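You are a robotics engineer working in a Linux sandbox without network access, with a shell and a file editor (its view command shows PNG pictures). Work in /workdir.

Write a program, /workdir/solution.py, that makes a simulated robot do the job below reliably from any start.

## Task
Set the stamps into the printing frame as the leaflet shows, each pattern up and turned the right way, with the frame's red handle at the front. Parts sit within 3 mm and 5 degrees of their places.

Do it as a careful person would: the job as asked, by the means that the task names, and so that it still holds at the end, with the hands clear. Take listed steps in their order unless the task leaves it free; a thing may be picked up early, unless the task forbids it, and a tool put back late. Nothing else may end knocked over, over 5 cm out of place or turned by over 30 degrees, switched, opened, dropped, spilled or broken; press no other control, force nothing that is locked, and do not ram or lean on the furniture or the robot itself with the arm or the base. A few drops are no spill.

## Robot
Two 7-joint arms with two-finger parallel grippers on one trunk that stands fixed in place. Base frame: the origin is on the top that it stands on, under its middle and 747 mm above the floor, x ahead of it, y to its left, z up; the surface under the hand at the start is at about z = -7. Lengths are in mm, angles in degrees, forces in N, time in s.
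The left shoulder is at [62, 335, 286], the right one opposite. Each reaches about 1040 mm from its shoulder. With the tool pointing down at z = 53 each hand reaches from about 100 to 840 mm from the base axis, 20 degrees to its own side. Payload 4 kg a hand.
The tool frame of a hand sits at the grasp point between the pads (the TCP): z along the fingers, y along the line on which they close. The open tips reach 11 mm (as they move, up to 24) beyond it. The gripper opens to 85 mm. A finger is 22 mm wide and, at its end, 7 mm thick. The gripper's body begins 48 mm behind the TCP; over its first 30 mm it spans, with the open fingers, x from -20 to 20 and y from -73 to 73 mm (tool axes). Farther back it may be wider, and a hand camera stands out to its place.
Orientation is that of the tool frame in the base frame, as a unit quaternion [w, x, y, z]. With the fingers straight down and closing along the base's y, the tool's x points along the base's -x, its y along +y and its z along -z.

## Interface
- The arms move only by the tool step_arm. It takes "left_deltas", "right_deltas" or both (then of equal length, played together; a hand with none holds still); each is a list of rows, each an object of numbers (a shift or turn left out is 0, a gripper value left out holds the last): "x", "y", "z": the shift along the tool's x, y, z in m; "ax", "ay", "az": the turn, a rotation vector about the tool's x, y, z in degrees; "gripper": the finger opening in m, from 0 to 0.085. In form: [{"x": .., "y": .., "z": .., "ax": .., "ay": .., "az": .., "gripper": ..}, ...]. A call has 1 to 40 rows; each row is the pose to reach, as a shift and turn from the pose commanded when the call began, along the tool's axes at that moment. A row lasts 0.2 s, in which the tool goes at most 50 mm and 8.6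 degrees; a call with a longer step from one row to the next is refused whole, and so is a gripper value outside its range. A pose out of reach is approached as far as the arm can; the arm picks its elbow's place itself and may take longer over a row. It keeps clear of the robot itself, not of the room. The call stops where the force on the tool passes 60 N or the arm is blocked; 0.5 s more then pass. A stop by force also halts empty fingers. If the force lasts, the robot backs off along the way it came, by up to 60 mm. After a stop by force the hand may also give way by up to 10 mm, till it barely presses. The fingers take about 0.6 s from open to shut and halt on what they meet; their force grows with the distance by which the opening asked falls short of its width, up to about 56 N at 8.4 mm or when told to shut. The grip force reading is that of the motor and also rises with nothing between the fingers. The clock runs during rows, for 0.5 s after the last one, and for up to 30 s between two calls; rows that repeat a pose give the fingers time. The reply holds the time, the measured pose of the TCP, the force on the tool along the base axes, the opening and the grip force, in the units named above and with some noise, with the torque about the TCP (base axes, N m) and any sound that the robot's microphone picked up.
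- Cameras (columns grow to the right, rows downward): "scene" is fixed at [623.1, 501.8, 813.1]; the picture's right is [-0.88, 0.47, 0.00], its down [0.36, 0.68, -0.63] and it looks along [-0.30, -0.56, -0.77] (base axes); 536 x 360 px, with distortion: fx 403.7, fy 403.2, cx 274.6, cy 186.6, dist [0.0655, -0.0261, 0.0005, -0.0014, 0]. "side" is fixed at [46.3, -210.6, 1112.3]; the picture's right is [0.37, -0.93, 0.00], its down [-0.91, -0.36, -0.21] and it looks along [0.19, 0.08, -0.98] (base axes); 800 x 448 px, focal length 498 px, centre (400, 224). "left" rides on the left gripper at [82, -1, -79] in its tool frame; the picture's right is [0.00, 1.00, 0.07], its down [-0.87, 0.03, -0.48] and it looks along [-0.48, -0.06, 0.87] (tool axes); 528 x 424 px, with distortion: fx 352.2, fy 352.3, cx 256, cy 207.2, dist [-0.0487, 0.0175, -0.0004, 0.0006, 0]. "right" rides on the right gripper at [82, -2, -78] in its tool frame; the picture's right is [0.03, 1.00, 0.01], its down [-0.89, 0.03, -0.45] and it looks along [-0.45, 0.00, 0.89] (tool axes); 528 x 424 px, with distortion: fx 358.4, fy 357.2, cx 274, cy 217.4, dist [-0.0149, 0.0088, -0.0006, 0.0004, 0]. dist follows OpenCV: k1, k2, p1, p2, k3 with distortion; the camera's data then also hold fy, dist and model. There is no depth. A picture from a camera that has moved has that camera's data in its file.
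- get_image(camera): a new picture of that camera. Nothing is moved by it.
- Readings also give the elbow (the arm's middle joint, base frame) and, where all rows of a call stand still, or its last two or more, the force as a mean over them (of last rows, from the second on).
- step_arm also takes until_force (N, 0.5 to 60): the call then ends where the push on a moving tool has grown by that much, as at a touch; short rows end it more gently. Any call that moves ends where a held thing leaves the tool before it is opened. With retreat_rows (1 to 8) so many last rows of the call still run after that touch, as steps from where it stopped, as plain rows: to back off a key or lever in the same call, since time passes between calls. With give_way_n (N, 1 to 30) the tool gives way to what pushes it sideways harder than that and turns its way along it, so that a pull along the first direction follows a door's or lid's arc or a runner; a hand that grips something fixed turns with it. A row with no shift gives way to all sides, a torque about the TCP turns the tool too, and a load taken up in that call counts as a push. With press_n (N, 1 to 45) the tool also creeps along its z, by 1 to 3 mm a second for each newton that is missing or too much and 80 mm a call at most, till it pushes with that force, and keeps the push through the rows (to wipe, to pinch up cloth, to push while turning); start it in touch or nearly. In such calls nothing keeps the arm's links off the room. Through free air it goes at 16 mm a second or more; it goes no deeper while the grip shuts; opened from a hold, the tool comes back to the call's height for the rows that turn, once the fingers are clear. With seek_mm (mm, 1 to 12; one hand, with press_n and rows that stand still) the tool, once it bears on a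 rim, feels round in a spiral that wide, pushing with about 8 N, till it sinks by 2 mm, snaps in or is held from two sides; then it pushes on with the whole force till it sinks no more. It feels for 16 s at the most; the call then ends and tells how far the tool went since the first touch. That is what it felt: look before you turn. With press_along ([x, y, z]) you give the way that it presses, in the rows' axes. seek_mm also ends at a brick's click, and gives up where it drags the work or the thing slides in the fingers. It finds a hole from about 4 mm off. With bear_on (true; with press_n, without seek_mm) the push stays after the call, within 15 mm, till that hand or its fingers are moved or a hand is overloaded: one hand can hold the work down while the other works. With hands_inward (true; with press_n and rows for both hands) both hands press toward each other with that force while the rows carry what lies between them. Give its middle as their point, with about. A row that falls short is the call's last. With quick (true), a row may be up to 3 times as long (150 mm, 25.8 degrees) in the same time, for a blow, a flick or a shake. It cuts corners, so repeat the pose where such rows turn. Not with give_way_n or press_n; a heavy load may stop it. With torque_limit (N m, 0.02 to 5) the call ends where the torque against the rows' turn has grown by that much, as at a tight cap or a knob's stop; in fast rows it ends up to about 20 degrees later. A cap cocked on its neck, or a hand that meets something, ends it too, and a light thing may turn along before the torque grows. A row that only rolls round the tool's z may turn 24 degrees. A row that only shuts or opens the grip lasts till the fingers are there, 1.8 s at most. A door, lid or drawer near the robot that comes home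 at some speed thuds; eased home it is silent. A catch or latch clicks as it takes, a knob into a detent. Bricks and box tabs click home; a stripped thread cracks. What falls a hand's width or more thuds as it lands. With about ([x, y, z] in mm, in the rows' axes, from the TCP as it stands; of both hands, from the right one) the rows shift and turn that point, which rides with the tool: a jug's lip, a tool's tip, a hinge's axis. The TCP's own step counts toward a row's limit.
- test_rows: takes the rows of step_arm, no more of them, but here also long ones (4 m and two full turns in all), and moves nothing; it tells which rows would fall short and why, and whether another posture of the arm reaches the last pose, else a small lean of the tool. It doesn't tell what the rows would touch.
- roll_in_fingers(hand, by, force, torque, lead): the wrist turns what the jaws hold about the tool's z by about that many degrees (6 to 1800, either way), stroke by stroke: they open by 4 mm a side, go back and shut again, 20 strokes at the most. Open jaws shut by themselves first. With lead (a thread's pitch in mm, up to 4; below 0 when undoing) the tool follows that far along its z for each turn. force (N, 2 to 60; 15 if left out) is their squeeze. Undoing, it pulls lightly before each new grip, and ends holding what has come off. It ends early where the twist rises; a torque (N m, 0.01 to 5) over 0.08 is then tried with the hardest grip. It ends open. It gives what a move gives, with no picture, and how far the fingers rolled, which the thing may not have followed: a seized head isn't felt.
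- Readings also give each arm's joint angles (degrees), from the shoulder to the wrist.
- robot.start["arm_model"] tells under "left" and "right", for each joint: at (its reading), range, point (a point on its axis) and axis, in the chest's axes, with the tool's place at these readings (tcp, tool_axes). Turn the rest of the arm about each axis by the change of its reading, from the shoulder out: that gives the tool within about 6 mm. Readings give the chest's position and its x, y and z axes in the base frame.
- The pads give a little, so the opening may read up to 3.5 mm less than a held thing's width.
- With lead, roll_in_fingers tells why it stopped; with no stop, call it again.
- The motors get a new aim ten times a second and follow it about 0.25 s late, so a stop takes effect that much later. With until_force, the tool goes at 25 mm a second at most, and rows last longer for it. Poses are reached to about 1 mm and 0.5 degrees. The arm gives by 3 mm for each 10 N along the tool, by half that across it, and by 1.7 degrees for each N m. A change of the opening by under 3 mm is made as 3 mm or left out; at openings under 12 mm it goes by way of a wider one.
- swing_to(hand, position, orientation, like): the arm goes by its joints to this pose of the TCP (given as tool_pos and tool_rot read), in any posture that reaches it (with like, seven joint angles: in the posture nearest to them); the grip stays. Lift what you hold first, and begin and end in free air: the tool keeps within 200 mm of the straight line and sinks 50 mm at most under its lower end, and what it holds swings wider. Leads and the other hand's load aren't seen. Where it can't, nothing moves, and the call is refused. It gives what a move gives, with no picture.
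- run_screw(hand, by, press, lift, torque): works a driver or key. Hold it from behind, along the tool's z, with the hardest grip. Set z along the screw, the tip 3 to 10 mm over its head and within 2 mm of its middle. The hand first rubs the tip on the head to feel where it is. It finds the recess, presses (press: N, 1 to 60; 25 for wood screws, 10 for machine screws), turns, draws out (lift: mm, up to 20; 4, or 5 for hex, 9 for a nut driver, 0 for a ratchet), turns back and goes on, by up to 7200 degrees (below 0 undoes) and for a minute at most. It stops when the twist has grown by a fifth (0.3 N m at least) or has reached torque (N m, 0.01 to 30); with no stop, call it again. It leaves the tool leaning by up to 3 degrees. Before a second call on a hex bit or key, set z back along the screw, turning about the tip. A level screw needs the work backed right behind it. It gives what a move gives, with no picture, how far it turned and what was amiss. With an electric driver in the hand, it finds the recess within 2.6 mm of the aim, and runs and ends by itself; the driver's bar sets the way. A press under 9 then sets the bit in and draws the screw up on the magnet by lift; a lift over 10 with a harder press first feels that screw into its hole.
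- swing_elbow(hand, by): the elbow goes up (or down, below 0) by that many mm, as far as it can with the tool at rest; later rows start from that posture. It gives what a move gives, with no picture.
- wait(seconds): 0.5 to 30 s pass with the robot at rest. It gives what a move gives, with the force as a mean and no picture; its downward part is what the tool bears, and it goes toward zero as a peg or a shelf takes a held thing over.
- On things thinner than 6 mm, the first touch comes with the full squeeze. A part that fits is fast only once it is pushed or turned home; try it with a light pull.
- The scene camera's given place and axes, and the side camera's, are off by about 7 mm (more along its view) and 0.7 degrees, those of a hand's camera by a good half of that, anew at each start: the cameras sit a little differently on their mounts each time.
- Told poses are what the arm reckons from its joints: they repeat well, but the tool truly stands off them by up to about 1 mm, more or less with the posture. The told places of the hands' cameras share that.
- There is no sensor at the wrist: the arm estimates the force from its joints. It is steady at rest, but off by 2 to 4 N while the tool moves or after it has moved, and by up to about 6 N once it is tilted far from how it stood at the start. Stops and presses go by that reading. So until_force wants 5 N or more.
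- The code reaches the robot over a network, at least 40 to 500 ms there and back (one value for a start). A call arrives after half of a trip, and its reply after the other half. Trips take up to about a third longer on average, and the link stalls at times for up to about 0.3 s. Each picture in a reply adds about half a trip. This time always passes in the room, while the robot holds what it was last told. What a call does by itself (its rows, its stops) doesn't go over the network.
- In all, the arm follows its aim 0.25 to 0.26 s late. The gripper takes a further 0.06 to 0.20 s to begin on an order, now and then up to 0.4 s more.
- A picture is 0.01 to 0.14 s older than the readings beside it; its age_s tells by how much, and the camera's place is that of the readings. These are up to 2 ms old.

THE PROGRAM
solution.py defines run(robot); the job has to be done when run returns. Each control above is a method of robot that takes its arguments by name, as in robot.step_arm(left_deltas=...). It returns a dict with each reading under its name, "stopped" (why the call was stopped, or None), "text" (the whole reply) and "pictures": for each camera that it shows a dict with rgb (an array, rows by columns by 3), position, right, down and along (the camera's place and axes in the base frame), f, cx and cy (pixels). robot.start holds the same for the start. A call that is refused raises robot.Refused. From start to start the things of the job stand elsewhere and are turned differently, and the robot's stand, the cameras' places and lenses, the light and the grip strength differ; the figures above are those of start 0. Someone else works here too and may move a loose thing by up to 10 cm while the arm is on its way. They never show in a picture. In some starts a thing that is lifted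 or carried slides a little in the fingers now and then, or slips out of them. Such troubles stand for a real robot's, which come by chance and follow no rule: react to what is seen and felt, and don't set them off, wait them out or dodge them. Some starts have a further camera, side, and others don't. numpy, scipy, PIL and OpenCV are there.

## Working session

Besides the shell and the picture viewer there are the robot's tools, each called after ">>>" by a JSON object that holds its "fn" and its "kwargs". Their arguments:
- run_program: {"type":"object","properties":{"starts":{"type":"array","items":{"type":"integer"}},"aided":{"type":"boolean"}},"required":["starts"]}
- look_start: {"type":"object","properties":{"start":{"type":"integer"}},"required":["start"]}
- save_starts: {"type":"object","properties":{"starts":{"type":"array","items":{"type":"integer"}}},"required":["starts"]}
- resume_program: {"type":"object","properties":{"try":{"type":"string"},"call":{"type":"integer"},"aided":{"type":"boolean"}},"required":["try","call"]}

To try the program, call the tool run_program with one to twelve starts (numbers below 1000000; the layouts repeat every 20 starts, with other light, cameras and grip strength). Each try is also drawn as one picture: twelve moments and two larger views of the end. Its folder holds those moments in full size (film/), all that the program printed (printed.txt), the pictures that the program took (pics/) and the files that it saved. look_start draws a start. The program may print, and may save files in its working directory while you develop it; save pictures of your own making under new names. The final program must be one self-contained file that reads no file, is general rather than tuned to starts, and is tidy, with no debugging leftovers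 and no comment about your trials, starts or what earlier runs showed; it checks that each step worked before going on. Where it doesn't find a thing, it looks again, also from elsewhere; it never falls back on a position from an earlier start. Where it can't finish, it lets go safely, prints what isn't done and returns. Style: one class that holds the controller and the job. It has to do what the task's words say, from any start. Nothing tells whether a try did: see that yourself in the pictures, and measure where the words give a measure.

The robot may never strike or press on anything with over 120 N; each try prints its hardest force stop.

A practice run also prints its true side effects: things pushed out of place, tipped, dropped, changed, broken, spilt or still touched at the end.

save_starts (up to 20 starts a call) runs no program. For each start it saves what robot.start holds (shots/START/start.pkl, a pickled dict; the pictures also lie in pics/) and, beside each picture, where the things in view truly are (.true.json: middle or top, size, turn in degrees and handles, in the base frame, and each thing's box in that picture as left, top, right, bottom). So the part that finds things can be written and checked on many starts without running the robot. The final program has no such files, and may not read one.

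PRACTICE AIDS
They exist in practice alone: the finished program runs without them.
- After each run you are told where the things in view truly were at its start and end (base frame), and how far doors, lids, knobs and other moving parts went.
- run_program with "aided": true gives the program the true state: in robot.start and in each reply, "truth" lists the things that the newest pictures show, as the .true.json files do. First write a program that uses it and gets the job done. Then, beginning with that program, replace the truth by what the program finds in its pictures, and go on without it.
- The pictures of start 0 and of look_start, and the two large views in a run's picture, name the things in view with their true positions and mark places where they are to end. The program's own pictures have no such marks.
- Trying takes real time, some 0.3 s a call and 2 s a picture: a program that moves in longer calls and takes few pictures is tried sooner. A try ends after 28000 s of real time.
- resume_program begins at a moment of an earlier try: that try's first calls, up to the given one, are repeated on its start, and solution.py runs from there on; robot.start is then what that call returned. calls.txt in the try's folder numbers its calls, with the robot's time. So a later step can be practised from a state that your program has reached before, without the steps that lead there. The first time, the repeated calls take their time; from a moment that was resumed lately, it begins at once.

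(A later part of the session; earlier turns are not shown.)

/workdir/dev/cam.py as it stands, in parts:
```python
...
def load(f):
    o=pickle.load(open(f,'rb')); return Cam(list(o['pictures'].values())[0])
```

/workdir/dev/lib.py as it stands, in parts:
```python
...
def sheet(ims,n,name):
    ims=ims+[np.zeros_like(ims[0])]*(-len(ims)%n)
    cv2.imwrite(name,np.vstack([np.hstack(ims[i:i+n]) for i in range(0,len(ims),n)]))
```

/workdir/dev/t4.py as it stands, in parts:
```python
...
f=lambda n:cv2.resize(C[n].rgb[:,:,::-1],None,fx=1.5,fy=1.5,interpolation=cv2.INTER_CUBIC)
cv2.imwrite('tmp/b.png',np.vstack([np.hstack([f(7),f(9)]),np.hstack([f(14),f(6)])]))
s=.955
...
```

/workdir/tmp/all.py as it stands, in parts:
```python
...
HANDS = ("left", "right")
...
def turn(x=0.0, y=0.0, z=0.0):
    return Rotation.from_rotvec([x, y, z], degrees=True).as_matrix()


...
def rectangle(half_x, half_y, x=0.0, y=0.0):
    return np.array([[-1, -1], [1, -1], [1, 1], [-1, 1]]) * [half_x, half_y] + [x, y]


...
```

```bash
cd /workdir && cat src/b_vision.py
```

```text
# ---------------------------------------------------------------- pictures

def sample(image, pixels):
    pixels = np.asarray(pixels, np.float32)
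    flat = pixels.reshape(-1, pixels.shape[-2] if pixels.ndim > 2 else 1, 2)
    values = cv2.remap(image, flat, None, cv2.INTER_LINEAR)
    return values.reshape(pixels.shape[:-1] + image.shape[2:])


def told_camera(picture):
    axes = np.array([picture["right"], picture["down"], picture["along"]]).T
    return make_pose(picture["position"], Rotation.from_matrix(axes).as_matrix())


def make_view(picture):
    """A picture with its camera; 'free' marks the pixels that the hand doesn't hide."""
    rgb = cv2.GaussianBlur(picture["rgb"].astype(np.float32), None, 0.6)
    free = np.zeros(rgb.shape[:2], np.float32)
    free[3:-3, 3:-3] = 1
    return Record(rgb=rgb, grey=rgb.mean(2), red=np.log((rgb[..., 0] + 8) / (rgb[..., 1] + 8)), free=free,
                  told=told_camera(picture), camera=told_camera(picture),
                  focal=np.array([picture["f"], picture.get("fy", picture["f"])]),
                  centre=np.array([picture["cx"], picture["cy"]]) - 0.5,
                  dist=np.array(picture.get("dist", np.zeros(5))))


def project(view, points, camera=None):
    local = transform(inverse(view.camera if camera is None else camera), points)
    depth = np.maximum(local[..., 2], 1.0)
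    x, y = np.clip(local[..., 0] / depth, -9, 9), np.clip(local[..., 1] / depth, -9, 9)
    k1, k2, p1, p2, k3 = view.dist
    r2 = np.minimum(x * x + y * y, 2.0)
    gain = 1 + r2 * (k1 + r2 * (k2 + r2 * k3))
    bent = np.stack([x * gain + 2 * p1 * x * y + p2 * (r2 + 2 * x * x),
                     y * gain + 2 * p2 * x * y + p1 * (r2 + 2 * y * y)], -1)
    return bent * view.focal + view.centre


def in_sight(view, points):
    return sample(view.free, project(view, points)) > 0.99


def hiding(view, solids, rim=3):
    """The view with these solids (each given by its corners) masked out."""
    free = view.free.copy()
    for points in solids:
        hull = cv2.convexHull(np.round(project(view, points)).astype(np.int32))
        cv2.fillConvexPoly(free, hull, 0)
        cv2.polylines(free, [hull], True, 0, 2 * rim)
    return Record(**{**vars(view), "free": free})


def plan_view(view, z, cell):
    """The part of the level plane z that the view shows: its points, their pixels and which are in sight."""
    eye = view.camera[:3, 3]
    span = np.linspace(-1.6, 1.6, 65) * (eye[2] - z)
    rough = grid(eye[0] + span, eye[1] + span, z)
    rough = np.vstack([rough[in_sight(view, rough)], eye])
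    low, high = rough.min(0) - 20, rough.max(0) + 20
    points = grid(np.arange(low[0], high[0], cell), np.arange(low[1], high[1], cell), z)
    pixels = project(view, points)
    return points, pixels, sample(view.free, pixels) > 0.99


def correlation(first, second):
    first, second = first - first.mean(), second - second.mean()
    return float((first * second).sum() / (np.linalg.norm(first) * np.linalg.norm(second) + 1e-6))


def peaks(score, least, spacing):
    rows, columns = np.nonzero((score > least) & (score == ndimage.maximum_filter(score, spacing)))
    return sorted(zip(rows, columns), key=lambda at: -score[at])


# ---------------------------------------------------------------- fitting shapes to edges

def edge_profiles(view, model, pose, scale, reach):
    """The picture's contrast across each visible model edge, and how the edge moves with the pose."""
    points = transform(pose, model[:, :3] * scale)
    tangents = model[:, 3:6] @ pose[:3, :3].T
    facing = (np.cross(tangents, pose[:3, 2]) * (view.camera[:3, 3] - points)).sum(1)
    wanted = model[:, 6] * facing >= 0
    keep = wanted & in_sight(view, points)
    if keep.sum() < 20:
        return None
    model, points, tangents = model[keep], points[keep], tangents[keep]
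    pixels = project(view, points)
    along = project(view, points + tangents) - pixels
    along /= np.linalg.norm(along, axis=1, keepdims=True) + 1e-9
    outward = along[:, ::-1] * [-1, 1]
    slide = np.stack([((project(view, points + axis) - pixels) * outward).sum(1) for axis in pose[:3, :3].T], 1)
    half = int(2 * reach * np.median(np.linalg.norm(slide, axis=1))) + 6
    offsets = np.arange(-half - 1, half + 2) / 2
    across = pixels[:, None] + offsets[:, None] * outward[:, None]
    colour = sum(sample(view.rgb, across + step * along[:, None]) for step in (-1.2, 0, 1.2)) / 3
    change = colour[:, :-2] - colour[:, 2:]
    bright = model[:, 7:8]
    contrast = np.where(bright == 0, np.sqrt((change ** 2).mean(2)), np.maximum(bright * change.mean(2), 0))
    contrast *= sample(view.free, across[:, 1:-1]) > 0.5
    strength = contrast ** 2 / (contrast ** 2 + (1.5 + 0.06 * colour[:, 1:-1].mean(2)) ** 2)
    doubt = np.hypot(model[:, 8] * slide[:, 2], model[:, 9] * np.linalg.norm(slide, axis=1))
    return Record(model=model, contrast=contrast, strength=strength, half=half, doubt=doubt,
                  shown=keep.sum() / wanted.sum(),
                  slope=np.hstack([slide, np.radians(np.cross(model[:, :3] * scale, slide))]))


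def nudged(pose, step):
    return pose @ make_pose(step[:3], turn(*step[3:6]))


def search_edges(view, model, pose, scale, steps, blur):
    """The pose, of those that these steps (shift and turn, one a row) lead to, whose edges show best."""
    size = np.abs(model[:, :2]).max() * scale
    reach = np.abs(steps[:, :3]).max() * 1.5 + np.radians(np.abs(steps[:, 3:]).max()) * size
    seen = edge_profiles(view, model[::max(1, len(model) // 700)], pose, scale, reach)
    if seen is None:
        return pose
    width = 2 * blur * np.median(np.linalg.norm(seen.slope[:, :3], axis=1))
    strength = ndimage.gaussian_filter1d(seen.strength, width, axis=1)
    index = np.clip(np.round(2 * seen.slope @ steps.T).astype(int) + seen.half, 0, 2 * seen.half)
    return nudged(pose, steps[np.take_along_axis(strength, index, 1).sum(0).argmax()])


def lattice(spans, counts):
    """Steps for search_edges: 2 * count + 1 values within each of the six spans."""
    axes = [np.linspace(-span, span, 2 * count + 1) for span, count in zip(spans, counts)]
    return np.stack(np.meshgrid(*axes), -1).reshape(-1, 6)


def fit_edges(view, model, pose, scale, freedom, reaches=(2.0, 1.0)):
    """Refines a pose; freedom is how far each of its three shifts and three turns may be off."""
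    prior = np.diag(1 / np.maximum([*freedom, 0.2], 1e-4) ** 2)
    total = np.zeros(7)
    for reach in reaches:
        seen = edge_profiles(view, model, pose, scale, reach)
        if seen is None:
            return Record(pose=pose, quality=0.0, shown=0.0, points=np.empty((0, 3)))
        before, at, after = seen.contrast[:, :-2], seen.contrast[:, 1:-1], seen.contrast[:, 2:]
        ridge = (at > before) & (at >= after)
        fraction = np.where(ridge, (after - before) / np.maximum(2 * (2 * at - before - after), 1e-6), 0)
        places = (np.arange(1, 2 * seen.half) - seen.half + fraction) / 2
        merit = ridge * seen.strength[:, 1:-1] * np.sqrt(at / (at.max(1, keepdims=True) + 1e-6))
        slope = np.hstack([seen.slope, seen.model[:, 7:8]])  # the last unknown: how far white bleeds into black
        step = np.zeros(7)
        for spread in np.geomspace(seen.half / 4, 0.45, 8):
            variance = spread ** 2 + seen.doubt ** 2
            miss = places - (slope @ step)[:, None]
            pull = merit * np.exp(-miss ** 2 / (2 * variance[:, None]))
            aim = (pull * places).sum(1) / (pull.sum(1) + 1e-9)
            weighted = slope.T * (pull.sum(1) / (pull.sum(1) + 0.15) / (4 * variance))
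            step = np.linalg.solve(weighted @ slope + prior, weighted @ aim - prior @ total)
        pose = nudged(pose, step)
        total[:6] += step[:6]
    near = np.abs(places - (slope @ step)[:, None]) < 0.9 + seen.doubt[:, None]
    found = (merit * near).max(1) > 0.25
    return Record(pose=pose, quality=found.mean(), shown=seen.shown, points=seen.model[found, :3])


# ---------------------------------------------------------------- finding things

def likeness(view, kind, pose, scale):
    """How well (up to 1) the view shows this piece's white pattern on black at this pose."""
    x, y = half_size(kind) - 2.5
    face = grid(np.linspace(-x, x, int(1.5 * x)), np.linspace(-y, y, int(1.5 * y)), RELIEF_TOP - 0.5)
    points = transform(pose, face * scale)
    seen = in_sight(view, points)
    if seen.mean() < 0.3 or (view.camera[:3, 3] - points[0, 0]) @ pose[:3, 2] < 0:
        return 0.0
    grey, white = sample(view.grey, project(view, points))[seen], pattern(kind, face)[seen]
    if np.average(grey, weights=white ** 2 + 1e-9) < 1.3 * np.average(grey, weights=(1 - white) ** 2):
        return 0.0
    return correlation(np.sqrt(grey), white)


def fit_piece(view, kind, pose, scale, freedom=(4, 4, 0.5, 0, 0, 6), reaches=(3.0, 1.0)):
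    piece = fit_edges(view, EDGES[kind], pose, scale, freedom, reaches)
    piece.kind, piece.likeness = kind, likeness(view, kind, piece.pose, scale)
    piece.good = piece.likeness > 0.72 and piece.quality > 0.62
    return piece


def stamp_guesses(points, grey, seen, cell):
    """Kind, place and heading wherever the plan view resembles a stamp's pattern."""
    span = np.arange(-11, 12) * cell
    patch = grid(span, span)
    disc = (np.linalg.norm(patch, axis=2) < 16.3).astype(np.float32)
    mean, square = (cv2.filter2D(image, -1, disc / disc.sum()) for image in (grey, grey * grey))
    spread = np.sqrt((np.maximum(square - mean ** 2, 0) + (0.03 * mean) ** 2 + 1e-3) * disc.sum())
    options = [(kind, yaw) for kind in STAMPS for yaw in range(0, SYMMETRY[kind], 10)]
    best, choice = np.zeros_like(grey), np.zeros(grey.shape, int)
    for number, (kind, yaw) in enumerate(options):
        template = pattern(kind, patch @ turn(z=yaw))
        template = (template - np.average(template, weights=disc)) * disc
        score = cv2.filter2D(grey, -1, template / np.linalg.norm(template))
        choice[score > best] = number
        best = np.maximum(best, score)
    best *= (cv2.filter2D(seen.astype(np.float32), -1, disc / disc.sum()) > 0.9) / spread
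    return [(options[choice[at]][0], points[at], options[choice[at]][1]) for at in peaks(best, 0.6, 11)[:60]]


def strip_guesses(view, points, grey, seen, cell, scale):
    """Kind, place and heading wherever white dashes line up so that only one place of a strip explains them."""
    ground = cv2.morphologyEx(grey, cv2.MORPH_OPEN, cv2.getStructuringElement(cv2.MORPH_ELLIPSE, (9, 9)))
    top = cv2.dilate(grey, np.ones((5, 5), np.uint8))
    labels, _ = ndimage.label(seen & (grey > 1.2 * ground) & (grey > (ground + top) / 2))
    dashes = []
    for number, box in enumerate(ndimage.find_objects(labels), 1):
        blob = points[box][labels[box] == number]
        if 45 < len(blob) * cell ** 2 < 160:
            spread, axes = np.linalg.eigh(np.cov(blob.T / scale))
            if 3.6 < np.sqrt(spread[2]) < 5.8 and spread[1] < 6.5:
                dashes.append((blob.mean(0), axes[:, 2]))
    if not dashes:
        return []
    middles, axes = map(np.array, zip(*dashes))
    between = (middles[:, None] - middles) / scale
    length = np.linalg.norm(between, axis=2)
    linked = (np.abs(length - DASH_PITCH) < 3.5) & (np.abs((between * axes).sum(2)) > 0.95 * length)
    count, chains = connected_components(linked & linked.T)
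    guesses = []
    for chain in (middles[chains == number] for number in range(count)):
        if not 3 <= len(chain) <= DASHES:
            continue
        axis = np.linalg.svd(chain - chain.mean(0))[2][0]
        pitch, missing = axis * DASH_PITCH * scale, DASHES - len(chain)
        beyond = chain.mean(0) + np.outer([-1, 1], pitch) * (len(chain) / 2 + 0.85)
        ends = in_sight(view, beyond)
        if not missing or ends.sum() == 1:
            guesses.append(("strip", chain.mean(0) + pitch * missing / 2 * (1 if ends[0] else -1), heading(axis)))
    return guesses


def find_pieces(view, floor, scale, freedom=(4, 4, 0.5, 0, 0, 6)):
    """The pieces that lie pattern up at about this height."""
    cell, rise = 1.5, (RELIEF_TOP - 0.5) * scale
    points, pixels, seen = plan_view(view, floor + rise, cell * scale)
    blur = 0.4 * cell * view.focal[0] / (view.camera[2, 3] - floor)
    grey = np.sqrt(sample(cv2.GaussianBlur(view.grey, None, blur), pixels))
    pieces = []
    for kind, place, yaw in (strip_guesses(view, points, grey, seen, cell, scale)
                             + stamp_guesses(points, grey, seen, cell)):
        pose = make_pose(place - rise * UP, turn(z=yaw))
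        if all(apart(pose, other.pose) > 22 * scale for other in pieces):
            piece = fit_piece(view, kind, pose, scale, freedom)
            if piece.good:
                pieces.append(piece)
    return pieces


def handle_redness(view, pose, scale):
    """How much redder than the wood the handle's place is; None where it's out of sight."""
    handle = transform(pose, grid(np.linspace(-26, 26, 9), -FRAME_HALF[1] - np.array([4, 7, 10]), -4) * scale)
    wood = transform(pose, grid(np.linspace(-100, 100, 21), [-115, -83, -28, 28, 83, 115]) * scale)
    handle, wood = (sample(view.red, project(view, at))[in_sight(view, at)] for at in (handle, wood))
    return np.percentile(handle, 75) - np.median(wood) if len(handle) > 8 and len(wood) > 8 else None


def frame_guesses(view, top, scale):
    """Poses at which the plan view has a brown patch of the frame's size on a paler ground."""
    cell = 6.0
    points, pixels, seen = plan_view(view, top, cell)
    seen = seen.astype(np.float32)
    red = sample(cv2.GaussianBlur(view.red - 0.25 * np.log(view.grey + 8), None, 2), pixels) * seen
    span = np.arange(-34, 35) * cell / scale
    best, choice = np.zeros_like(red), np.zeros_like(red)
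    for yaw in range(0, 90, 5):
        out = np.abs(grid(span, span) @ turn(z=yaw)).max(2) - np.mean(FRAME_HALF)
        parts = []
        for zone in (out < 0, (out > -30) & (out < 0), (out > 8) & (out < 30)):
            kernel = zone.astype(np.float32) / zone.sum()
            share = cv2.filter2D(seen, -1, kernel, borderType=cv2.BORDER_CONSTANT)
            parts.append((cv2.filter2D(red, -1, kernel, borderType=cv2.BORDER_CONSTANT) / (share + 1e-4), share))
        (whole, _), (rim, rim_share), (ground, ground_share) = parts
        score = ((whole + rim) / 2 - ground) * (np.minimum(rim_share, ground_share) > 0.45)
        choice[score > best] = yaw
        best = np.maximum(best, score)
    return [make_pose(points[at], turn(z=choice[at] + quarter)) for at in peaks(best, 0.08, 15)[:3]
            for quarter in (0, 90)]


def find_frame(view, top, scale):
    """The frame's fit, or None. Its distance from the camera is as uncertain as the scale."""
    fits = []
    for pose in frame_guesses(view, top, scale):
        sight = pose[:3, :3].T @ (view.camera[:3, 3] - pose[:3, 3])
        for spans, counts, blur in (((21, 21, 0.12, 0, 0, 6), (7, 7, 4, 0, 0, 3), 2.0),
                                    ((4, 4, 0.03, 0, 0, 2), (4, 4, 3, 0, 0, 3), 0.8)):
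            steps = lattice(spans, counts)
            steps[:, :3] = steps[:, :3] * [1, 1, 0] + steps[:, 2:3] * sight
            pose = search_edges(view, FRAME_EDGES, pose, scale, steps, blur)
        fits.append(fit_edges(view, FRAME_EDGES, pose, scale, (5, 5, 8, 0.7, 0.7, 2)))
    for fit in sorted(fits, key=lambda fit: -fit.quality):
        if fit.quality < 0.5 or fit.shown < 0.4:
            continue
        ways = [fit.pose, fit.pose @ make_pose(rotation=turn(z=180))]
        redness = [handle_redness(view, way, scale) or 0 for way in ways]
        if max(redness) > 0.25:
            return fit_edges(view, FRAME_EDGES, ways[np.argmax(redness)], scale, (5, 5, 8, 0.7, 0.7, 2), (1.0,))
    return None


def calibrate(sightings, table, scale):
    """Hand camera corrections, table height and scale that best explain all sightings together.

    A sighting holds a view, the number of the thing seen, its rough pose, points of it and their pixels.
    """
    views = list({id(seen.view): seen.view for seen in sightings}.values())
    numbers = {id(view): number for number, view in enumerate(views)}
    things = {seen.thing: [*seen.pose[:2, 3], heading(seen.pose[:, 0])] for seen in sightings}
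    start = np.concatenate([[table, scale], np.zeros(6 * (2 + len(views))), *things.values()])
    doubt = np.concatenate([[12, 0.1], np.tile([4, 4, 4, 0.45, 0.45, 0.45], 2),
                            np.tile([0.35, 0.35, 0.35, 0.04, 0.04, 0.04], len(views)),
                            np.tile([50, 50, 5], len(things))])

    def unpack(change):
        values = start + change * doubt
        end = 2 + 6 * (2 + len(views))
        steps = [nudged(np.eye(4), step) for step in values[2:end].reshape(-1, 6)]
        places = {thing: make_pose((x, y, values[0]), turn(z=yaw))
                  for thing, (x, y, yaw) in zip(things, values[end:].reshape(-1, 3))}
        return Record(table=values[0], scale=values[1], mounts=dict(zip(HANDS, steps)), sway=steps[2:], places=places)

    def misses(change):
        guess = unpack(change)
        cameras = [view.told @ guess.mounts[view.hand] @ sway for view, sway in zip(views, guess.sway)]
        errors = np.concatenate([
            (project(seen.view, transform(guess.places[seen.thing], seen.points * guess.scale),
                     cameras[numbers[id(seen.view)]]) - seen.pixels).ravel() / 0.3 for seen in sightings])
        return np.concatenate([errors / (1 + (errors / 3) ** 2) ** 0.3, change])

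    result = optimize.least_squares(misses, np.zeros(len(start)), max_nfev=40, ftol=1e-4)
    found = unpack(result.x)
    found.error = 0.3 * np.median(np.abs(result.fun[:-len(start)]))
    return found


def sighting(view, fit, scale, thing):
    """What calibrate needs of a fit: some points of the thing, with z from the table up, and their pixels."""
    if hasattr(fit, "kind"):
        points, lift = np.array([[*fit.points[:, :2].mean(0) * (fit.kind == "strip"), RELIEF_TOP - 1]]), 0
    else:
        points, lift = fit.points[::len(fit.points) // 16], FRAME_HEIGHT
    return Record(view=view, thing=thing, pose=fit.pose, points=points + lift * UP,
                  pixels=project(view, transform(fit.pose, points * scale)))


# ---------------------------------------------------------------- the leaflet

def dark_quadrangles(view):
    """Corner pixels, anticlockwise as seen, of the large dark four-sided patches."""
    for level in np.linspace(*np.percentile(view.grey[view.free > 0], [8, 92]), 9)[1:-1]:
        dark = cv2.morphologyEx((view.free * (view.grey < level)).astype(np.uint8), cv2.MORPH_OPEN, np.ones((3, 3)))
        for contour in cv2.findContours(dark, cv2.RETR_LIST, cv2.CHAIN_APPROX_NONE)[0]:
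            area = cv2.contourArea(contour)
            if area > 4000:
                outline = cv2.approxPolyDP(contour, 0.12 * np.sqrt(area), True)
                if len(outline) == 4 and cv2.isContourConvex(outline):
                    yield outline[:, 0].astype(np.float32)


def read_panel(view, quadrangle):
    """Reads a quadrangle as the filled frame seen from above, if it is one with its handle at the first side."""
    warp = cv2.getPerspectiveTransform(rectangle(*FRAME_HALF).astype(np.float32), quadrangle)
    grey = np.sqrt(view.grey)

    def pixels(points):
        return cv2.perspectiveTransform(np.ascontiguousarray(points[..., :2]), warp)

    def match(kind, yaw, place, play=4):
        x, y = half_size(kind).astype(int) - 3
        area = grid(np.arange(-x - play, x + play + 1), np.arange(-y - play, y + play + 1))
        template = pattern(kind, area[play:-play, play:-play] @ turn(z=yaw))
        picture = sample(grey, pixels(area + [*place, 0]))
        return cv2.matchTemplate(picture, cv2.GaussianBlur(template, None, 1), cv2.TM_CCOEFF_NORMED).max(), kind, yaw

    handle, wood = (np.median(sample(view.red, pixels(grid(np.linspace(-25, 25, 11), [y - 2, y, y + 2]))))
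                    for y in (-FRAME_HALF[1] - 6, -FRAME_HALF[1] + 6))
    if handle < wood + 0.1 or min(match("strip", 0, place)[0] for place in SLOTS) < 0.55:
        return None
    ranked = [sorted(match(kind, yaw, place) for kind in STAMPS for yaw in range(0, SYMMETRY[kind], 90))
              for place in CELLS]
    if any(cell[-1][0] < max(0.62, cell[-2][0] + 0.1) for cell in ranked):
        return None
    return Record(design=[cell[-1][1:] for cell in ranked] + [("strip", 0)] * len(SLOTS), quadrangle=quadrangle,
                  score=np.mean([cell[-1][0] for cell in ranked]))


def read_leaflet(view):
    """The kind and turn for each pocket, and the pose that the panel would have if drawn at full size."""
    panels = [read_panel(view, np.roll(quadrangle, start, axis=0))
              for quadrangle in dark_quadrangles(view) for start in range(4)]
    panel = max(filter(None, panels), key=lambda panel: panel.score, default=None)
    if panel:
        lens = np.array([[view.focal[0], 0, view.centre[0]], [0, view.focal[1], view.centre[1]], [0, 0, 1]])
        outline = np.c_[rectangle(*FRAME_HALF), np.zeros(4)]
        _, rotation, place = cv2.solvePnP(outline, panel.quadrangle, lens, view.dist, flags=cv2.SOLVEPNP_SQPNP)
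        pose = view.camera @ make_pose(place.ravel(), turn(*np.degrees(rotation.ravel())))
        model = [edges(line @ turn(z=yaw)[:2, :2].T + place, 0, 4, bright=1)
                 for (kind, yaw), place in zip(panel.design, CELLS + SLOTS) for line in relief(kind)]
        panel.pose = fit_edges(view, np.vstack(model + [edges(outline[:, :2], 0, 4)]), pose, 1,
                               (30, 30, 30, 10, 10, 5), (3, 2, 1)).pose
    return panel
```

```bash
cd /workdir && cat dev/lib.py dev/base.py solution.py; ls runs; cat dev/t8.py
```

```text
import pickle,json,glob,time,sys
src=''.join(open(f).read() for f in sorted(glob.glob('/workdir/src/*.py')))
exec(compile(src,'/workdir/tmp/all.py','exec')); open('/workdir/tmp/all.py','w').write(src)
np.set_printoptions(precision=2,suppress=True,linewidth=170)
def quatR(q): return Rotation.from_quat([q[1],q[2],q[3],q[0]]).as_matrix()
def startview(s,h):
    d=pickle.load(open(f'/workdir/shots/{s}/start.pkl','rb'))
    v=make_view(d['pictures'][h]); tool=make_pose(d[h+'_tool_pos'],quatR(d[h+'_tool_rot']))
    return v,inverse(tool)@v.told
def loadview(f,s,gap=85):
    o=pickle.load(open(f,'rb')); h=list(o['pictures'])[0]
    v=make_view(o['pictures'][h]); v.hand=h; v.mount=startview(s,h)[1]; v.tool=v.told@inverse(v.mount)
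    if 'last' in o: gap=o['last'][h+'_finger_gap']
    return hiding(v,[transform(v.tool,corners(*b)) for b in hand_boxes(gap)[:6]],8)
def draw(v,items,z=2):
    im=cv2.resize((v.rgb*(0.55+0.45*v.free[...,None]))[:,:,::-1].clip(0,255).astype(np.uint8),None,fx=z,fy=z,interpolation=cv2.INTER_CUBIC)
    for fit,scale,label in items:
        if len(fit.points):
            for p in project(v,transform(fit.pose,fit.points*scale)): cv2.circle(im,tuple(np.round((p+.5)*z-.5).astype(int)),1 if z>1.5 else 0,(0,255,0),-1)
        cv2.putText(im,label,tuple((project(v,fit.pose[:3,3])*z).astype(int)),0,.4,(0,255,255),1)
    return im
def sheet(ims,n,name):
    ims=ims+[np.zeros_like(ims[0])]*(-len(ims)%n)
    cv2.imwrite(name,np.vstack([np.hstack(ims[i:i+n]) for i in range(0,len(ims),n)]))
import numpy as np, cv2, pickle
from scipy.spatial.transform import Rotation as Rot
def quatR(q): return Rot.from_quat([q[1],q[2],q[3],q[0]]).as_matrix()
DOWN=np.diag([-1.,1,-1])
def Rz(a): return Rot.from_euler('z',a,degrees=True).as_matrix()
def Ry(a): return Rot.from_euler('y',a,degrees=True).as_matrix()
class B:
    def __init__(s,robot):
        s.r=robot; s.last=robot.start
        s.cmd={h:(np.array(s.last[h+'_tool_pos']),quatR(s.last[h+'_tool_rot'])) for h in('left','right')}
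        s.n=0
    def move(s,h,p,R,grip=None,step=40,ang=8,**kw):
        p=np.array(p,float); p0,R0=s.cmd[h]
        d=R0.T@(p-p0); rv=Rot.from_matrix(R0.T@R).as_rotvec(degrees=True)
        n=max(1,int(np.ceil(max(np.linalg.norm(d)/step,np.linalg.norm(rv)/ang))))
        rows=[]
        for i in range(1,n+1):
            a=d*i/n/1000;b=rv*i/n
            r=dict(x=a[0],y=a[1],z=a[2],ax=b[0],ay=b[1],az=b[2])
            if grip is not None: r['gripper']=grip/1000
            rows.append(r)
        s.last=s.r.step_arm(**{h+'_deltas':rows},**kw)
        s.cmd[h]=(p,R)
        print(h,np.round(p,1),"->",s.last[h+"_tool_pos"],s.last["stopped"],s.last[h+"_joint angles"],s.last[h+"_contact_force"],s.last[h+"_finger_gap"],s.last["t"])
        return s.last
    def pic(s,h,name):
        o=s.r.get_image(camera=h)
        pickle.dump(o,open(f'{name}.pkl','wb'))
        return o
import numpy as np, cv2, pickle
from scipy.spatial.transform import Rotation as Rot
def quatR(q): return Rot.from_quat([q[1],q[2],q[3],q[0]]).as_matrix()
DOWN=np.diag([-1.,1,-1])
def Rz(a): return Rot.from_euler('z',a,degrees=True).as_matrix()
def Ry(a): return Rot.from_euler('y',a,degrees=True).as_matrix()
class B:
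    def __init__(s,robot):
        s.r=robot; s.last=robot.start
        s.cmd={h:(np.array(s.last[h+'_tool_pos']),quatR(s.last[h+'_tool_rot'])) for h in('left','right')}
        s.n=0
    def move(s,h,p,R,grip=None,step=40,ang=8,**kw):
        p=np.array(p,float); p0,R0=s.cmd[h]
        d=R0.T@(p-p0); rv=Rot.from_matrix(R0.T@R).as_rotvec(degrees=True)
        n=max(1,int(np.ceil(max(np.linalg.norm(d)/step,np.linalg.norm(rv)/ang))))
        rows=[]
        for i in range(1,n+1):
            a=d*i/n/1000;b=rv*i/n
            r=dict(x=a[0],y=a[1],z=a[2],ax=b[0],ay=b[1],az=b[2])
            if grip is not None: r['gripper']=grip/1000
            rows.append(r)
        s.last=s.r.step_arm(**{h+'_deltas':rows},**kw)
        s.cmd[h]=(p,R)
        print(h,np.round(p,1),"->",s.last[h+"_tool_pos"],s.last["stopped"],s.last[h+"_joint angles"],s.last[h+"_contact_force"],s.last[h+"_finger_gap"],s.last["t"])
        return s.last
    def pic(s,h,name):
        o=s.r.get_image(camera=h)
        pickle.dump(o,open(f'{name}.pkl','wb'))
        return o
import re,time
def lean(az,a):
    return Rot.from_rotvec(a*np.array([-np.sin(np.radians(az)),np.cos(np.radians(az)),0]),degrees=True).as_matrix()
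def run(robot):
    b=B(robot)
    def test(h,poses,grip=None):
        p0,R0=b.cmd[h]; rows=[]
        for p,R in poses:
            a=R0.T@(np.array(p)-p0)/1000; v=Rot.from_matrix(R0.T@R).as_rotvec(degrees=True)
            r=dict(x=a[0],y=a[1],z=a[2],ax=v[0],ay=v[1],az=v[2])
            if grip: r['gripper']=grip/1000
            rows.append(r)
        t=robot.test_rows(**{h+'_deltas':rows})['text']
        m=re.search(r'short: (.*?) \(row (\d+): (.*?); short by ([\d.]+) mm and ([\d.]+)',t)
        return (m.group(2)+':'+m.group(3)[-6:]+':'+m.group(4)+'/'+m.group(5)) if m else 'ok'
    b.move('left',[400,150,300],Rz(100)@DOWN)
    b.move('right',[400,-400,330],Rz(-100)@DOWN)
    b.move('right',[200,-680,380],Rz(-180)@DOWN)
    b.move('left',[300,-100,150],Rz(120)@DOWN,grip=50)
    for name,c,az in [('col',(60,-330),50),('mast',(0,0),0),('mast',(0,0),-30)]:
        d=np.array([np.cos(np.radians(az)),np.sin(np.radians(az)),0]); c=np.array([c[0],c[1],30.])
        for L in (0,15,30,45):
            out=[]
            for rel in (0,45,90,135,180):
                R=lean(az,L)@Rz(az+rel)@DOWN
                y=(az+rel-120+180)%360-180
                out.append(test('left',[(c+d*260+[0,0,100],Rz(120+y/2)@DOWN),(c+d*230,R),(c,R)]))
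            print(name,az,'lean',L,out)
    d=np.array([np.cos(np.radians(50)),np.sin(np.radians(50)),0]); c=np.array([60,-330,30.]);R=Rz(140)@DOWN
    print('grip',[test('left',[(c+d*230,R),(c,R)],g) for g in (1,40,85)])
    b.move('left',[300,-100,150],Rz(120)@DOWN,grip=85)
    print('grip',[test('left',[(c+d*230,R),(c,R)],g) for g in (1,40,85)])
    b.move('left',[400,200,150],Rz(90)@DOWN,grip=50)
    for name,c,az in [('own',(60,330),-20)]:
        d=np.array([np.cos(np.radians(az)),np.sin(np.radians(az)),0]); c=np.array([c[0],c[1],30.])
        for L in (0,15,25,35,45,55):
            out=[]
            for rel,la in ((10,10),(25,25),(45,45),(90,0),(180,0),(135,-45)):
                R=lean(az+la,L)@Rz(az+rel)@DOWN
                out.append(test('left',[(c+d*330,R),(c,R)]))
            print(name,az,'lean',L,out)
    for L in (0,15,30,45):
        R=lean(160,L)@Rz(90)@DOWN
        print('far',L,test('left',[(c+d*500,R),(c+d*1000,R)]),test('left',[(c+d*500,R),(c+d*1000+[0,0,80],R)]))
002_start1
003_start0
005_start17
006_start0
007_start0
008_start0
from lib import *
(c1,_),(c2,_)=pickle.load(open('tmp/fits.pkl','rb'))
R=[]
for f,s,c in [(f'runs/003_start0/a{i}.pkl',0,c2) for i in range(2,7)]+[('runs/006_start0/a06.pkl',0,c2),(None,0,c2),('runs/005_start17/a06.pkl',17,c1)]:
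    if f: v=loadview(f,s)
    else: v=startview(0,'right')[0];v.hand='right'
    v.camera=v.told@c.mounts[v.hand]
    t=time.time();p=read_leaflet(v); print(f,round(time.time()-t,2))
    if p:
        print(p.score,p.design,'\n',p.pose[:3].T,v.camera[:3,3]); R.append((v,p))

v,p=R[0]; a=v.camera[:3,3]
v2=loadview('runs/003_start0/a4.pkl',0); v2.camera=v2.told@c2.mounts['right']
G=grid(np.arange(-100,100,2.),np.arange(-110,60,2.)); X=transform(p.pose,G); ref=sample(v.grey,project(v,X))
ks=np.arange(.3,.55,.0005); sc=[correlation(ref,sample(v2.grey,project(v2,a+(X-a)*k))) for k in ks]; k=ks[np.argmax(sc)];print('k',k,max(sc))
P=p.pose.copy();P[:3,3]=a+(P[:3,3]-a)*k;print(P[:3,3],(P[2,3]-c2.table)/P[2,1],np.degrees(np.arcsin(P[2,1])))
ims=[]
vl=startview(0,'left')[0]; vl.camera=vl.told@c2.mounts['left']
d=pickle.load(open('shots/0/start.pkl','rb'))
for w in (v,vl,make_view(d['pictures']['side']),make_view(d['pictures']['scene'])):
    im=sample(w.rgb,project(w,transform(P,grid(np.arange(-400,120,.6),np.arange(320,-110,-.6)))))[:,:,::-1].astype(np.uint8).copy()
    for x in range(-400,120,20): cv2.line(im,(int((x+400)/.6),717),(int((x+400)/.6),690 if x%100 else 0),(255,0,0),1)
    for y in range(-100,320,20): cv2.line(im,(0,int((320-y)/.6)),(20 if y%100 else 900,int((320-y)/.6)),(255,0,0),1)
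    ims.append(im)
sheet(ims,2,'tmp/a.png')
```

View /workdir/start0/pics/000_scene.png

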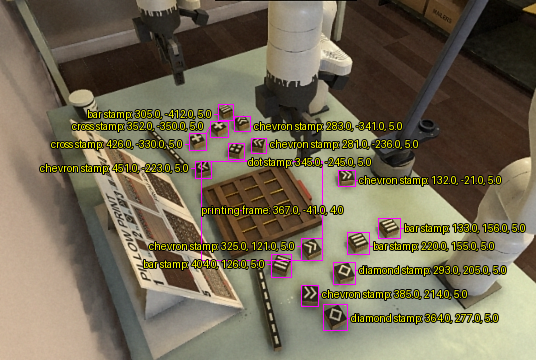

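View /workdir/start0/pics/000_side.png

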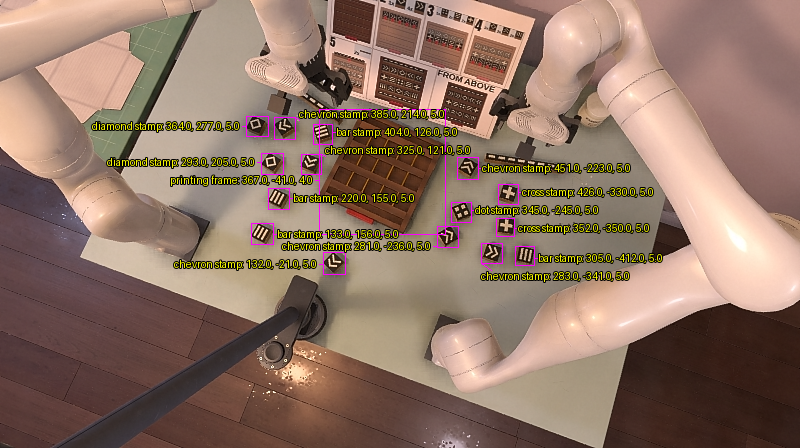

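```bash
cd /workdir && cat dev/t6.py dev/t7.py; cat shots/0/pics/*scene*.true.json | head -60; ls runs/006_start0 runs/006_start0/film; ls tmp
```

```text
from lib import *
def ba(V,table=-5,scale=1.0):
    for it in range(2):
        S=[];marks=[];fr=None;fits=[]
        for v in V:
            if fr is None: f=find_frame(v,table+24*scale,scale)
            else:
                p=search_edges(v,FRAME_EDGES,fr,scale,lattice((10,10,8,0,0,1),(8,8,3,0,0,1)),1.0); f=fit_edges(v,FRAME_EDGES,p,scale,(5,5,8,.7,.7,2))
                if f.quality<.7 or f.shown<.2: f=None
            if f: 
                if fr is None: fr=f.pose
                S.append(sighting(v,f,scale,'f')); fits.append((v,f))
            for p in find_pieces(v,fr[2,3]-24*scale,scale,(4,4,8,0,0,6)):
                k=[i for i,m in enumerate(marks) if apart(m,p.pose)<25]
                if not k: marks.append(p.pose);k=[len(marks)-1]
                if p.kind!='strip':S.append(sighting(v,p,scale,k[0]))
                fits.append((v,p))
        t=time.time(); c=calibrate(S,table,scale); print(len(S),round(time.time()-t,1),c.table,c.scale,c.error,[(m[:3,3],turn_of(m)) for m in c.mounts.values()],c.places['f'][:3,3],heading(c.places['f'][:,0]))
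        table,scale=c.table,c.scale
        for v in V: v.camera=v.told@c.mounts[v.hand]
    print(np.array([np.r_[s[:3,3],turn_of(s)] for s in c.sway]).std(0))
    for v,s in zip({id(x.view):x.view for x in S}.values(),c.sway): v.camera=v.camera@s
    return c,fits
V=[loadview(f'runs/005_start17/a{i:02d}.pkl',17) for i in range(15)]
c1,f1=ba(V)
print([tuple(m[:2,3].round(1).tolist()) for m in c1.places.values()])
V=[loadview(f'runs/003_start0/a{i}.pkl',0) for i in range(5)]+[loadview(f'runs/006_start0/a{i:02d}.pkl',0) for i in [0,1,2,3,4,5,6,7,11,15]]
c2,f2=ba(V,-7,.955)
pickle.dump([(c1,f1),(c2,f2)],open('tmp/fits.pkl','wb'))
from lib import *
from collections import defaultdict
G=defaultdict(list)
def resid(v,model,pose,scale):
    s=edge_profiles(v,model,pose,scale,1.0)
    if s is None: return
    b,a,c=s.contrast[:,:-2],s.contrast[:,1:-1],s.contrast[:,2:]
    ridge=(a>b)&(a>=c); fr=np.where(ridge,(c-b)/np.maximum(2*(2*a-b-c),1e-6),0)
    pl=(np.arange(1,2*s.half)-s.half+fr)/2
    m=ridge*a*np.exp(-pl**2/18); k=m.argmax(1); i=np.arange(len(k))
    for row,r,st,sl in zip(s.model,pl[i,k],s.strength[i,k+1]*ridge[i,k],s.slope):
        if st>.4:
            n=np.array([row[4],-row[3]])
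            yield row,r,sl[:2]@n,sl[2],n
for c,F in pickle.load(open('tmp/fits.pkl','rb')):
    for v,f in F:
        if np.linalg.norm(v.camera[:3,3]-f.pose[:3,3])>260: continue
        if hasattr(f,'kind'):
            p=f.pose.copy(); top=p[:3,3]+24.5*c.scale*UP; e=v.camera[:3,3]; top=e+(top-e)*(c.table+24.5*c.scale-e[2])/(top[2]-e[2]); p[:3,3]=top-24.5*c.scale*UP
            p=fit_piece(v,f.kind,p,c.scale,(4,4,0,0,0,6)).pose
            for row,r,a,b,n in resid(v,EDGES[f.kind],p,c.scale):
                name=f.kind if row[2]>24 or f.kind=='strip' else 'stamp'
                G[(name,round(row[2],1),int(row[6]),round(row[:2]@n,1))].append((r,a,b))
        else:
            for row,r,a,b,n in resid(v,FRAME_EDGES,f.pose,c.scale):
                G[('frame'+('x' if abs(n[0])>.5 else 'y'),round(row[2],1),int(b<0),round(row[:2]@n,1))].append((r,a,b))
for k in sorted(G):
    d=np.array(G[k])
    if len(d)<8: continue
    w=np.ones(len(d))
    for _ in range(8):
        x=np.linalg.lstsq(d[:,1:]*w[:,None],d[:,0]*w,rcond=None)[0]; w=1/np.sqrt(1+((d[:,0]-d[:,1:]@x)/.25)**2)
    print(k[0],*[float(q) for q in k[1:]],'n',len(d),'med %.2f'%np.median(d[:,0]/d[:,1]),'out,dz',x)
{"time_s": 0.0, "things": [{"name": "printing frame", "centre": [367.0, -41.0, 4.0], "size": [212.0, 243.0, 23.0], "yaw": -93.0, "tilt": 0, "foot_top_z": [-7.0, 16.0], "box": [201, 161, 322, 260]}, {"name": "chevron stamp", "centre": [325.0, 121.0, 5.0], "size": [34.0, 34.0, 24.0], "yaw": -180.0, "tilt": 0, "foot_top_z": [-7.0, 17.0], "box": [301, 238, 322, 260]}, {"name": "chevron stamp", "centre": [385.0, 214.0, 5.0], "size": [34.0, 34.0, 24.0], "yaw": 147.0, "tilt": 0, "foot_top_z": [-7.0, 17.0], "box": [301, 285, 318, 306]}, {"name": "diamond stamp", "centre": [293.0, 205.0, 5.0], "size": [34.0, 34.0, 24.0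], "yaw": 80.0, "tilt": 0, "foot_top_z": [-7.0, 17.0], "box": [333, 262, 355, 284]}, {"name": "chevron stamp", "centre": [132.0, -21.0, 5.0], "size": [34.0, 34.0, 24.0], "yaw": 159.0, "tilt": 0, "foot_top_z": [-7.0, 17.0], "box": [338, 170, 355, 186]}, {"name": "chevron stamp", "centre": [283.0, -341.0, 5.0], "size": [34.0, 34.0, 24.0], "yaw": -88.0, "tilt": 0, "foot_top_z": [-7.0, 17.0], "box": [234, 116, 250, 131]}, {"name": "cross stamp", "centre": [352.0, -350.0, 5.0], "size": [34.0, 34.0, 24.0], "yaw": -166.0, "tilt": 0, "foot_top_z": [-7.0, 17.0], "box": [210, 121, 228, 137]}, {"name": "bar stamp", "centre": [133.0, 156.0, 5.0], "size": [34.0, 34.0, 24.0], "yaw": 175.0, "tilt": 0, "foot_top_z": [-7.0, 17.0], "box": [378, 218, 400, 238]}, {"name": "dot stamp", "centre": [345.0, -245.0, 5.0], "size": [34.0, 34.0, 24.0], "yaw": -136.0, "tilt": 0, "foot_top_z": [-7.0, 17.0], "box": [228, 143, 244, 159]}, {"name": "bar stamp", "centre": [305.0, -412.0, 5.0], "size": [34.0, 34.0, 24.0], "yaw": 8.0, "tilt": 0, "foot_top_z": [-7.0, 17.0], "box": [218, 104, 233, 120]}, {"name": "cross stamp", "centre": [426.0, -330.0, 5.0], "size": [34.0, 34.0, 24.0], "yaw": 3.0, "tilt": 0, "foot_top_z": [-7.0, 17.0], "box": [189, 133, 206, 150]}, {"name": "bar stamp", "centre": [404.0, 126.0, 5.0], "size": [34.0, 34.0, 24.0], "yaw": -50.0, "tilt": 0, "foot_top_z": [-7.0, 17.0], "box": [271, 254, 291, 277]}, {"name": "chevron stamp", "centre": [281.0, -236.0, 5.0], "size": [34.0, 34.0, 24.0], "yaw": -38.0, "tilt": 0, "foot_top_z": [-7.0, 17.0], "box": [251, 138, 266, 153]}, {"name": "diamond stamp", "centre": [364.0, 277.0, 5.0], "size": [34.0, 34.0, 24.0], "yaw": 88.0, "tilt": 0, "foot_top_z": [-7.0, 17.0], "box": [323, 304, 347, 330]}, {"name": "chevron stamp", "centre": [451.0, -223.0, 5.0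], "size": [34.0, 34.0, 24.0], "yaw": -10.0, "tilt": 0, "foot_top_z": [-7.0, 17.0], "box": [195, 161, 211, 178]}, {"name": "bar stamp", "centre": [220.0, 155.0, 5.0], "size": [34.0, 34.0, 24.0], "yaw": 176.0, "tilt": 0, "foot_top_z": [-7.0, 17.0], "box": [347, 232, 369, 254]}]}runs/006_start0:
a00.pkl
a01.pkl
a02.pkl
a03.pkl
a04.pkl
a05.pkl
a06.pkl
a07.pkl
a08.pkl
a09.pkl
a10.pkl
a11.pkl
a12.pkl
a13.pkl
a14.pkl
a15.pkl
calls.txt
film
film.png
pics
printed.txt
solution.py

runs/006_start0/film:
00_0s.png
01_11s.png
02_22s.png
03_35s.png
04_46s.png
05_57s.png
06_63s.png
07_75s.png
08_87s.png
09_98s.png
10_110s.png
11_121s.png
a.png
all.py
b.png
fits.pkl
m_left_0.png
m_left_1.png
m_left_2.png
m_right_0.png
m_right_1.png
m_right_2.png
m_scene_0.png
m_scene_1.png
m_scene_2.png
m_side_0.png
m_side_1.png
m_side_2.png
m_side_3.png
```

```bash
cd /workdir && cat > dev/t9.py <<'EOF'
from lib import *
ims=[]
for f in ['runs/003_start0/a2.pkl','runs/003_start0/a3.pkl','runs/006_start0/a07.pkl','runs/006_start0/a08.pkl','runs/006_start0/a10.pkl','runs/006_start0/a14.pkl']:
    o=pickle.load(open(f,'rb')); ims.append(list(o['pictures'].values())[0]['rgb'][:,:,::-1])
sheet(ims,3,'tmp/a.png')
ims=[]
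for s in range(20):
    T={}
    for f in glob.glob(f'shots/{s}/pics/*.true.json'):
        for t in json.load(open(f))['things']: T[(t['name'],tuple(t['centre']))]=t
    im=np.full((300,400,3),255,np.uint8)
    P=lambda p:(int(200-p[1]*.3),int(280-p[0]*.3))
    for c in [(60,330),(60,-330),(0,0)]: cv2.circle(im,P(c),14,(0,0,0),1)
    for t in T.values():
        q=rectangle(t['size'][0]/2,t['size'][1]/2)@turn(z=t['yaw'])[:2,:2].T+t['centre'][:2]
        cv2.polylines(im,[np.array([P(p) for p in q])],True,(0,0,200) if 'chev' in t['name'] else (0,150,0) if 'bar' in t['name'] else (200,0,0),1)
    d=pickle.load(open(f'shots/{s}/start.pkl','rb'))
    for h in HANDS: cv2.drawMarker(im,P(d[h+'_tool_pos']),(0,0,0)); 
    cv2.putText(im,f"{s} n{len(T)} z{d['left_tool_pos'][2]:.0f} {d['right_tool_pos'][2]:.0f}",(2,14),0,.5,(0,0,0)); cv2.rectangle(im,(0,0),(399,299),(0,0,0))
    ims.append(im)
sheet(ims,5,'tmp/b.png')
print(json.dumps(pickle.load(open('shots/0/start.pkl','rb'))['arm_model'],default=lambda a:np.round(a,3).tolist()))
EOF
python dev/t9.py
```

```text
{"left": {"at": [27.53, 13.35, -15.2, 88.65, 3.66, 78.36, 136.97], "range": [[-175.0, 175.0], [-126.0, 126.0], [-175.0, 175.0], [2.0, 145.0], [-175.0, 175.0], [-117.0, 117.0], [-175.0, 175.0]], "point": [[60.0, 330.0, -128.3], [62.5, 334.8, 0.0], [108.5, 318.0, 204.7], [147.3, 290.8, 409.8], [292.3, 146.7, 368.5], [368.1, 75.7, 347.4], [368.4, 75.6, 179.9]], "axis": [[0.0, 0.0, -1.0], [0.4622, 0.8868, 0.0], [0.2048, -0.1067, 0.973], [0.6722, 0.7379, -0.0605], [0.7161, -0.6687, -0.1998], [0.6828, 0.7306, 0.0021], [0.0028, 0.0002, -1.0]], "slides": [false, false, false, false, false, false, false], "tcp": [368.8, 75.7, 37.9], "tool_axes": [[-1.0, 0.0006, -0.0028], [0.0006, 1.0, 0.0002], [0.0028, 0.0002, -1.0]]}, "right":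 {"at": [-43.87, 42.48, -88.74, 94.91, 42.64, 85.48, 131.39], "range": [[-175.0, 175.0], [-126.0, 126.0], [-175.0, 175.0], [2.0, 145.0], [-175.0, 175.0], [-117.0, 117.0], [-175.0, 175.0]], "point": [[60.0, -330.0, -128.3], [56.3, -333.9, 0.0], [154.3, -436.9, 155.2], [253.4, -532.0, 314.7], [387.7, -373.0, 302.7], [457.6, -293.7, 294.5], [457.6, -293.5, 127.0]], "axis": [[0.0, 0.0, 1.0], [0.693, 0.721, 0.0], [-0.4869, 0.4679, -0.7376], [-0.5164, 0.5269, 0.6751], [-0.6603, -0.7469, 0.0779], [-0.7492, 0.6623, -0.0004], [-0.0009, -0.0005, 1.0]], "slides": [false, false, false, false, false, false, false], "tcp": [457.7, -293.5, -15.0], "tool_axes": [[-1.0, 0.0015, -0.0009], [0.0015, 1.0, 0.0005], [0.0009, 0.0005, -1.0]]}}
```

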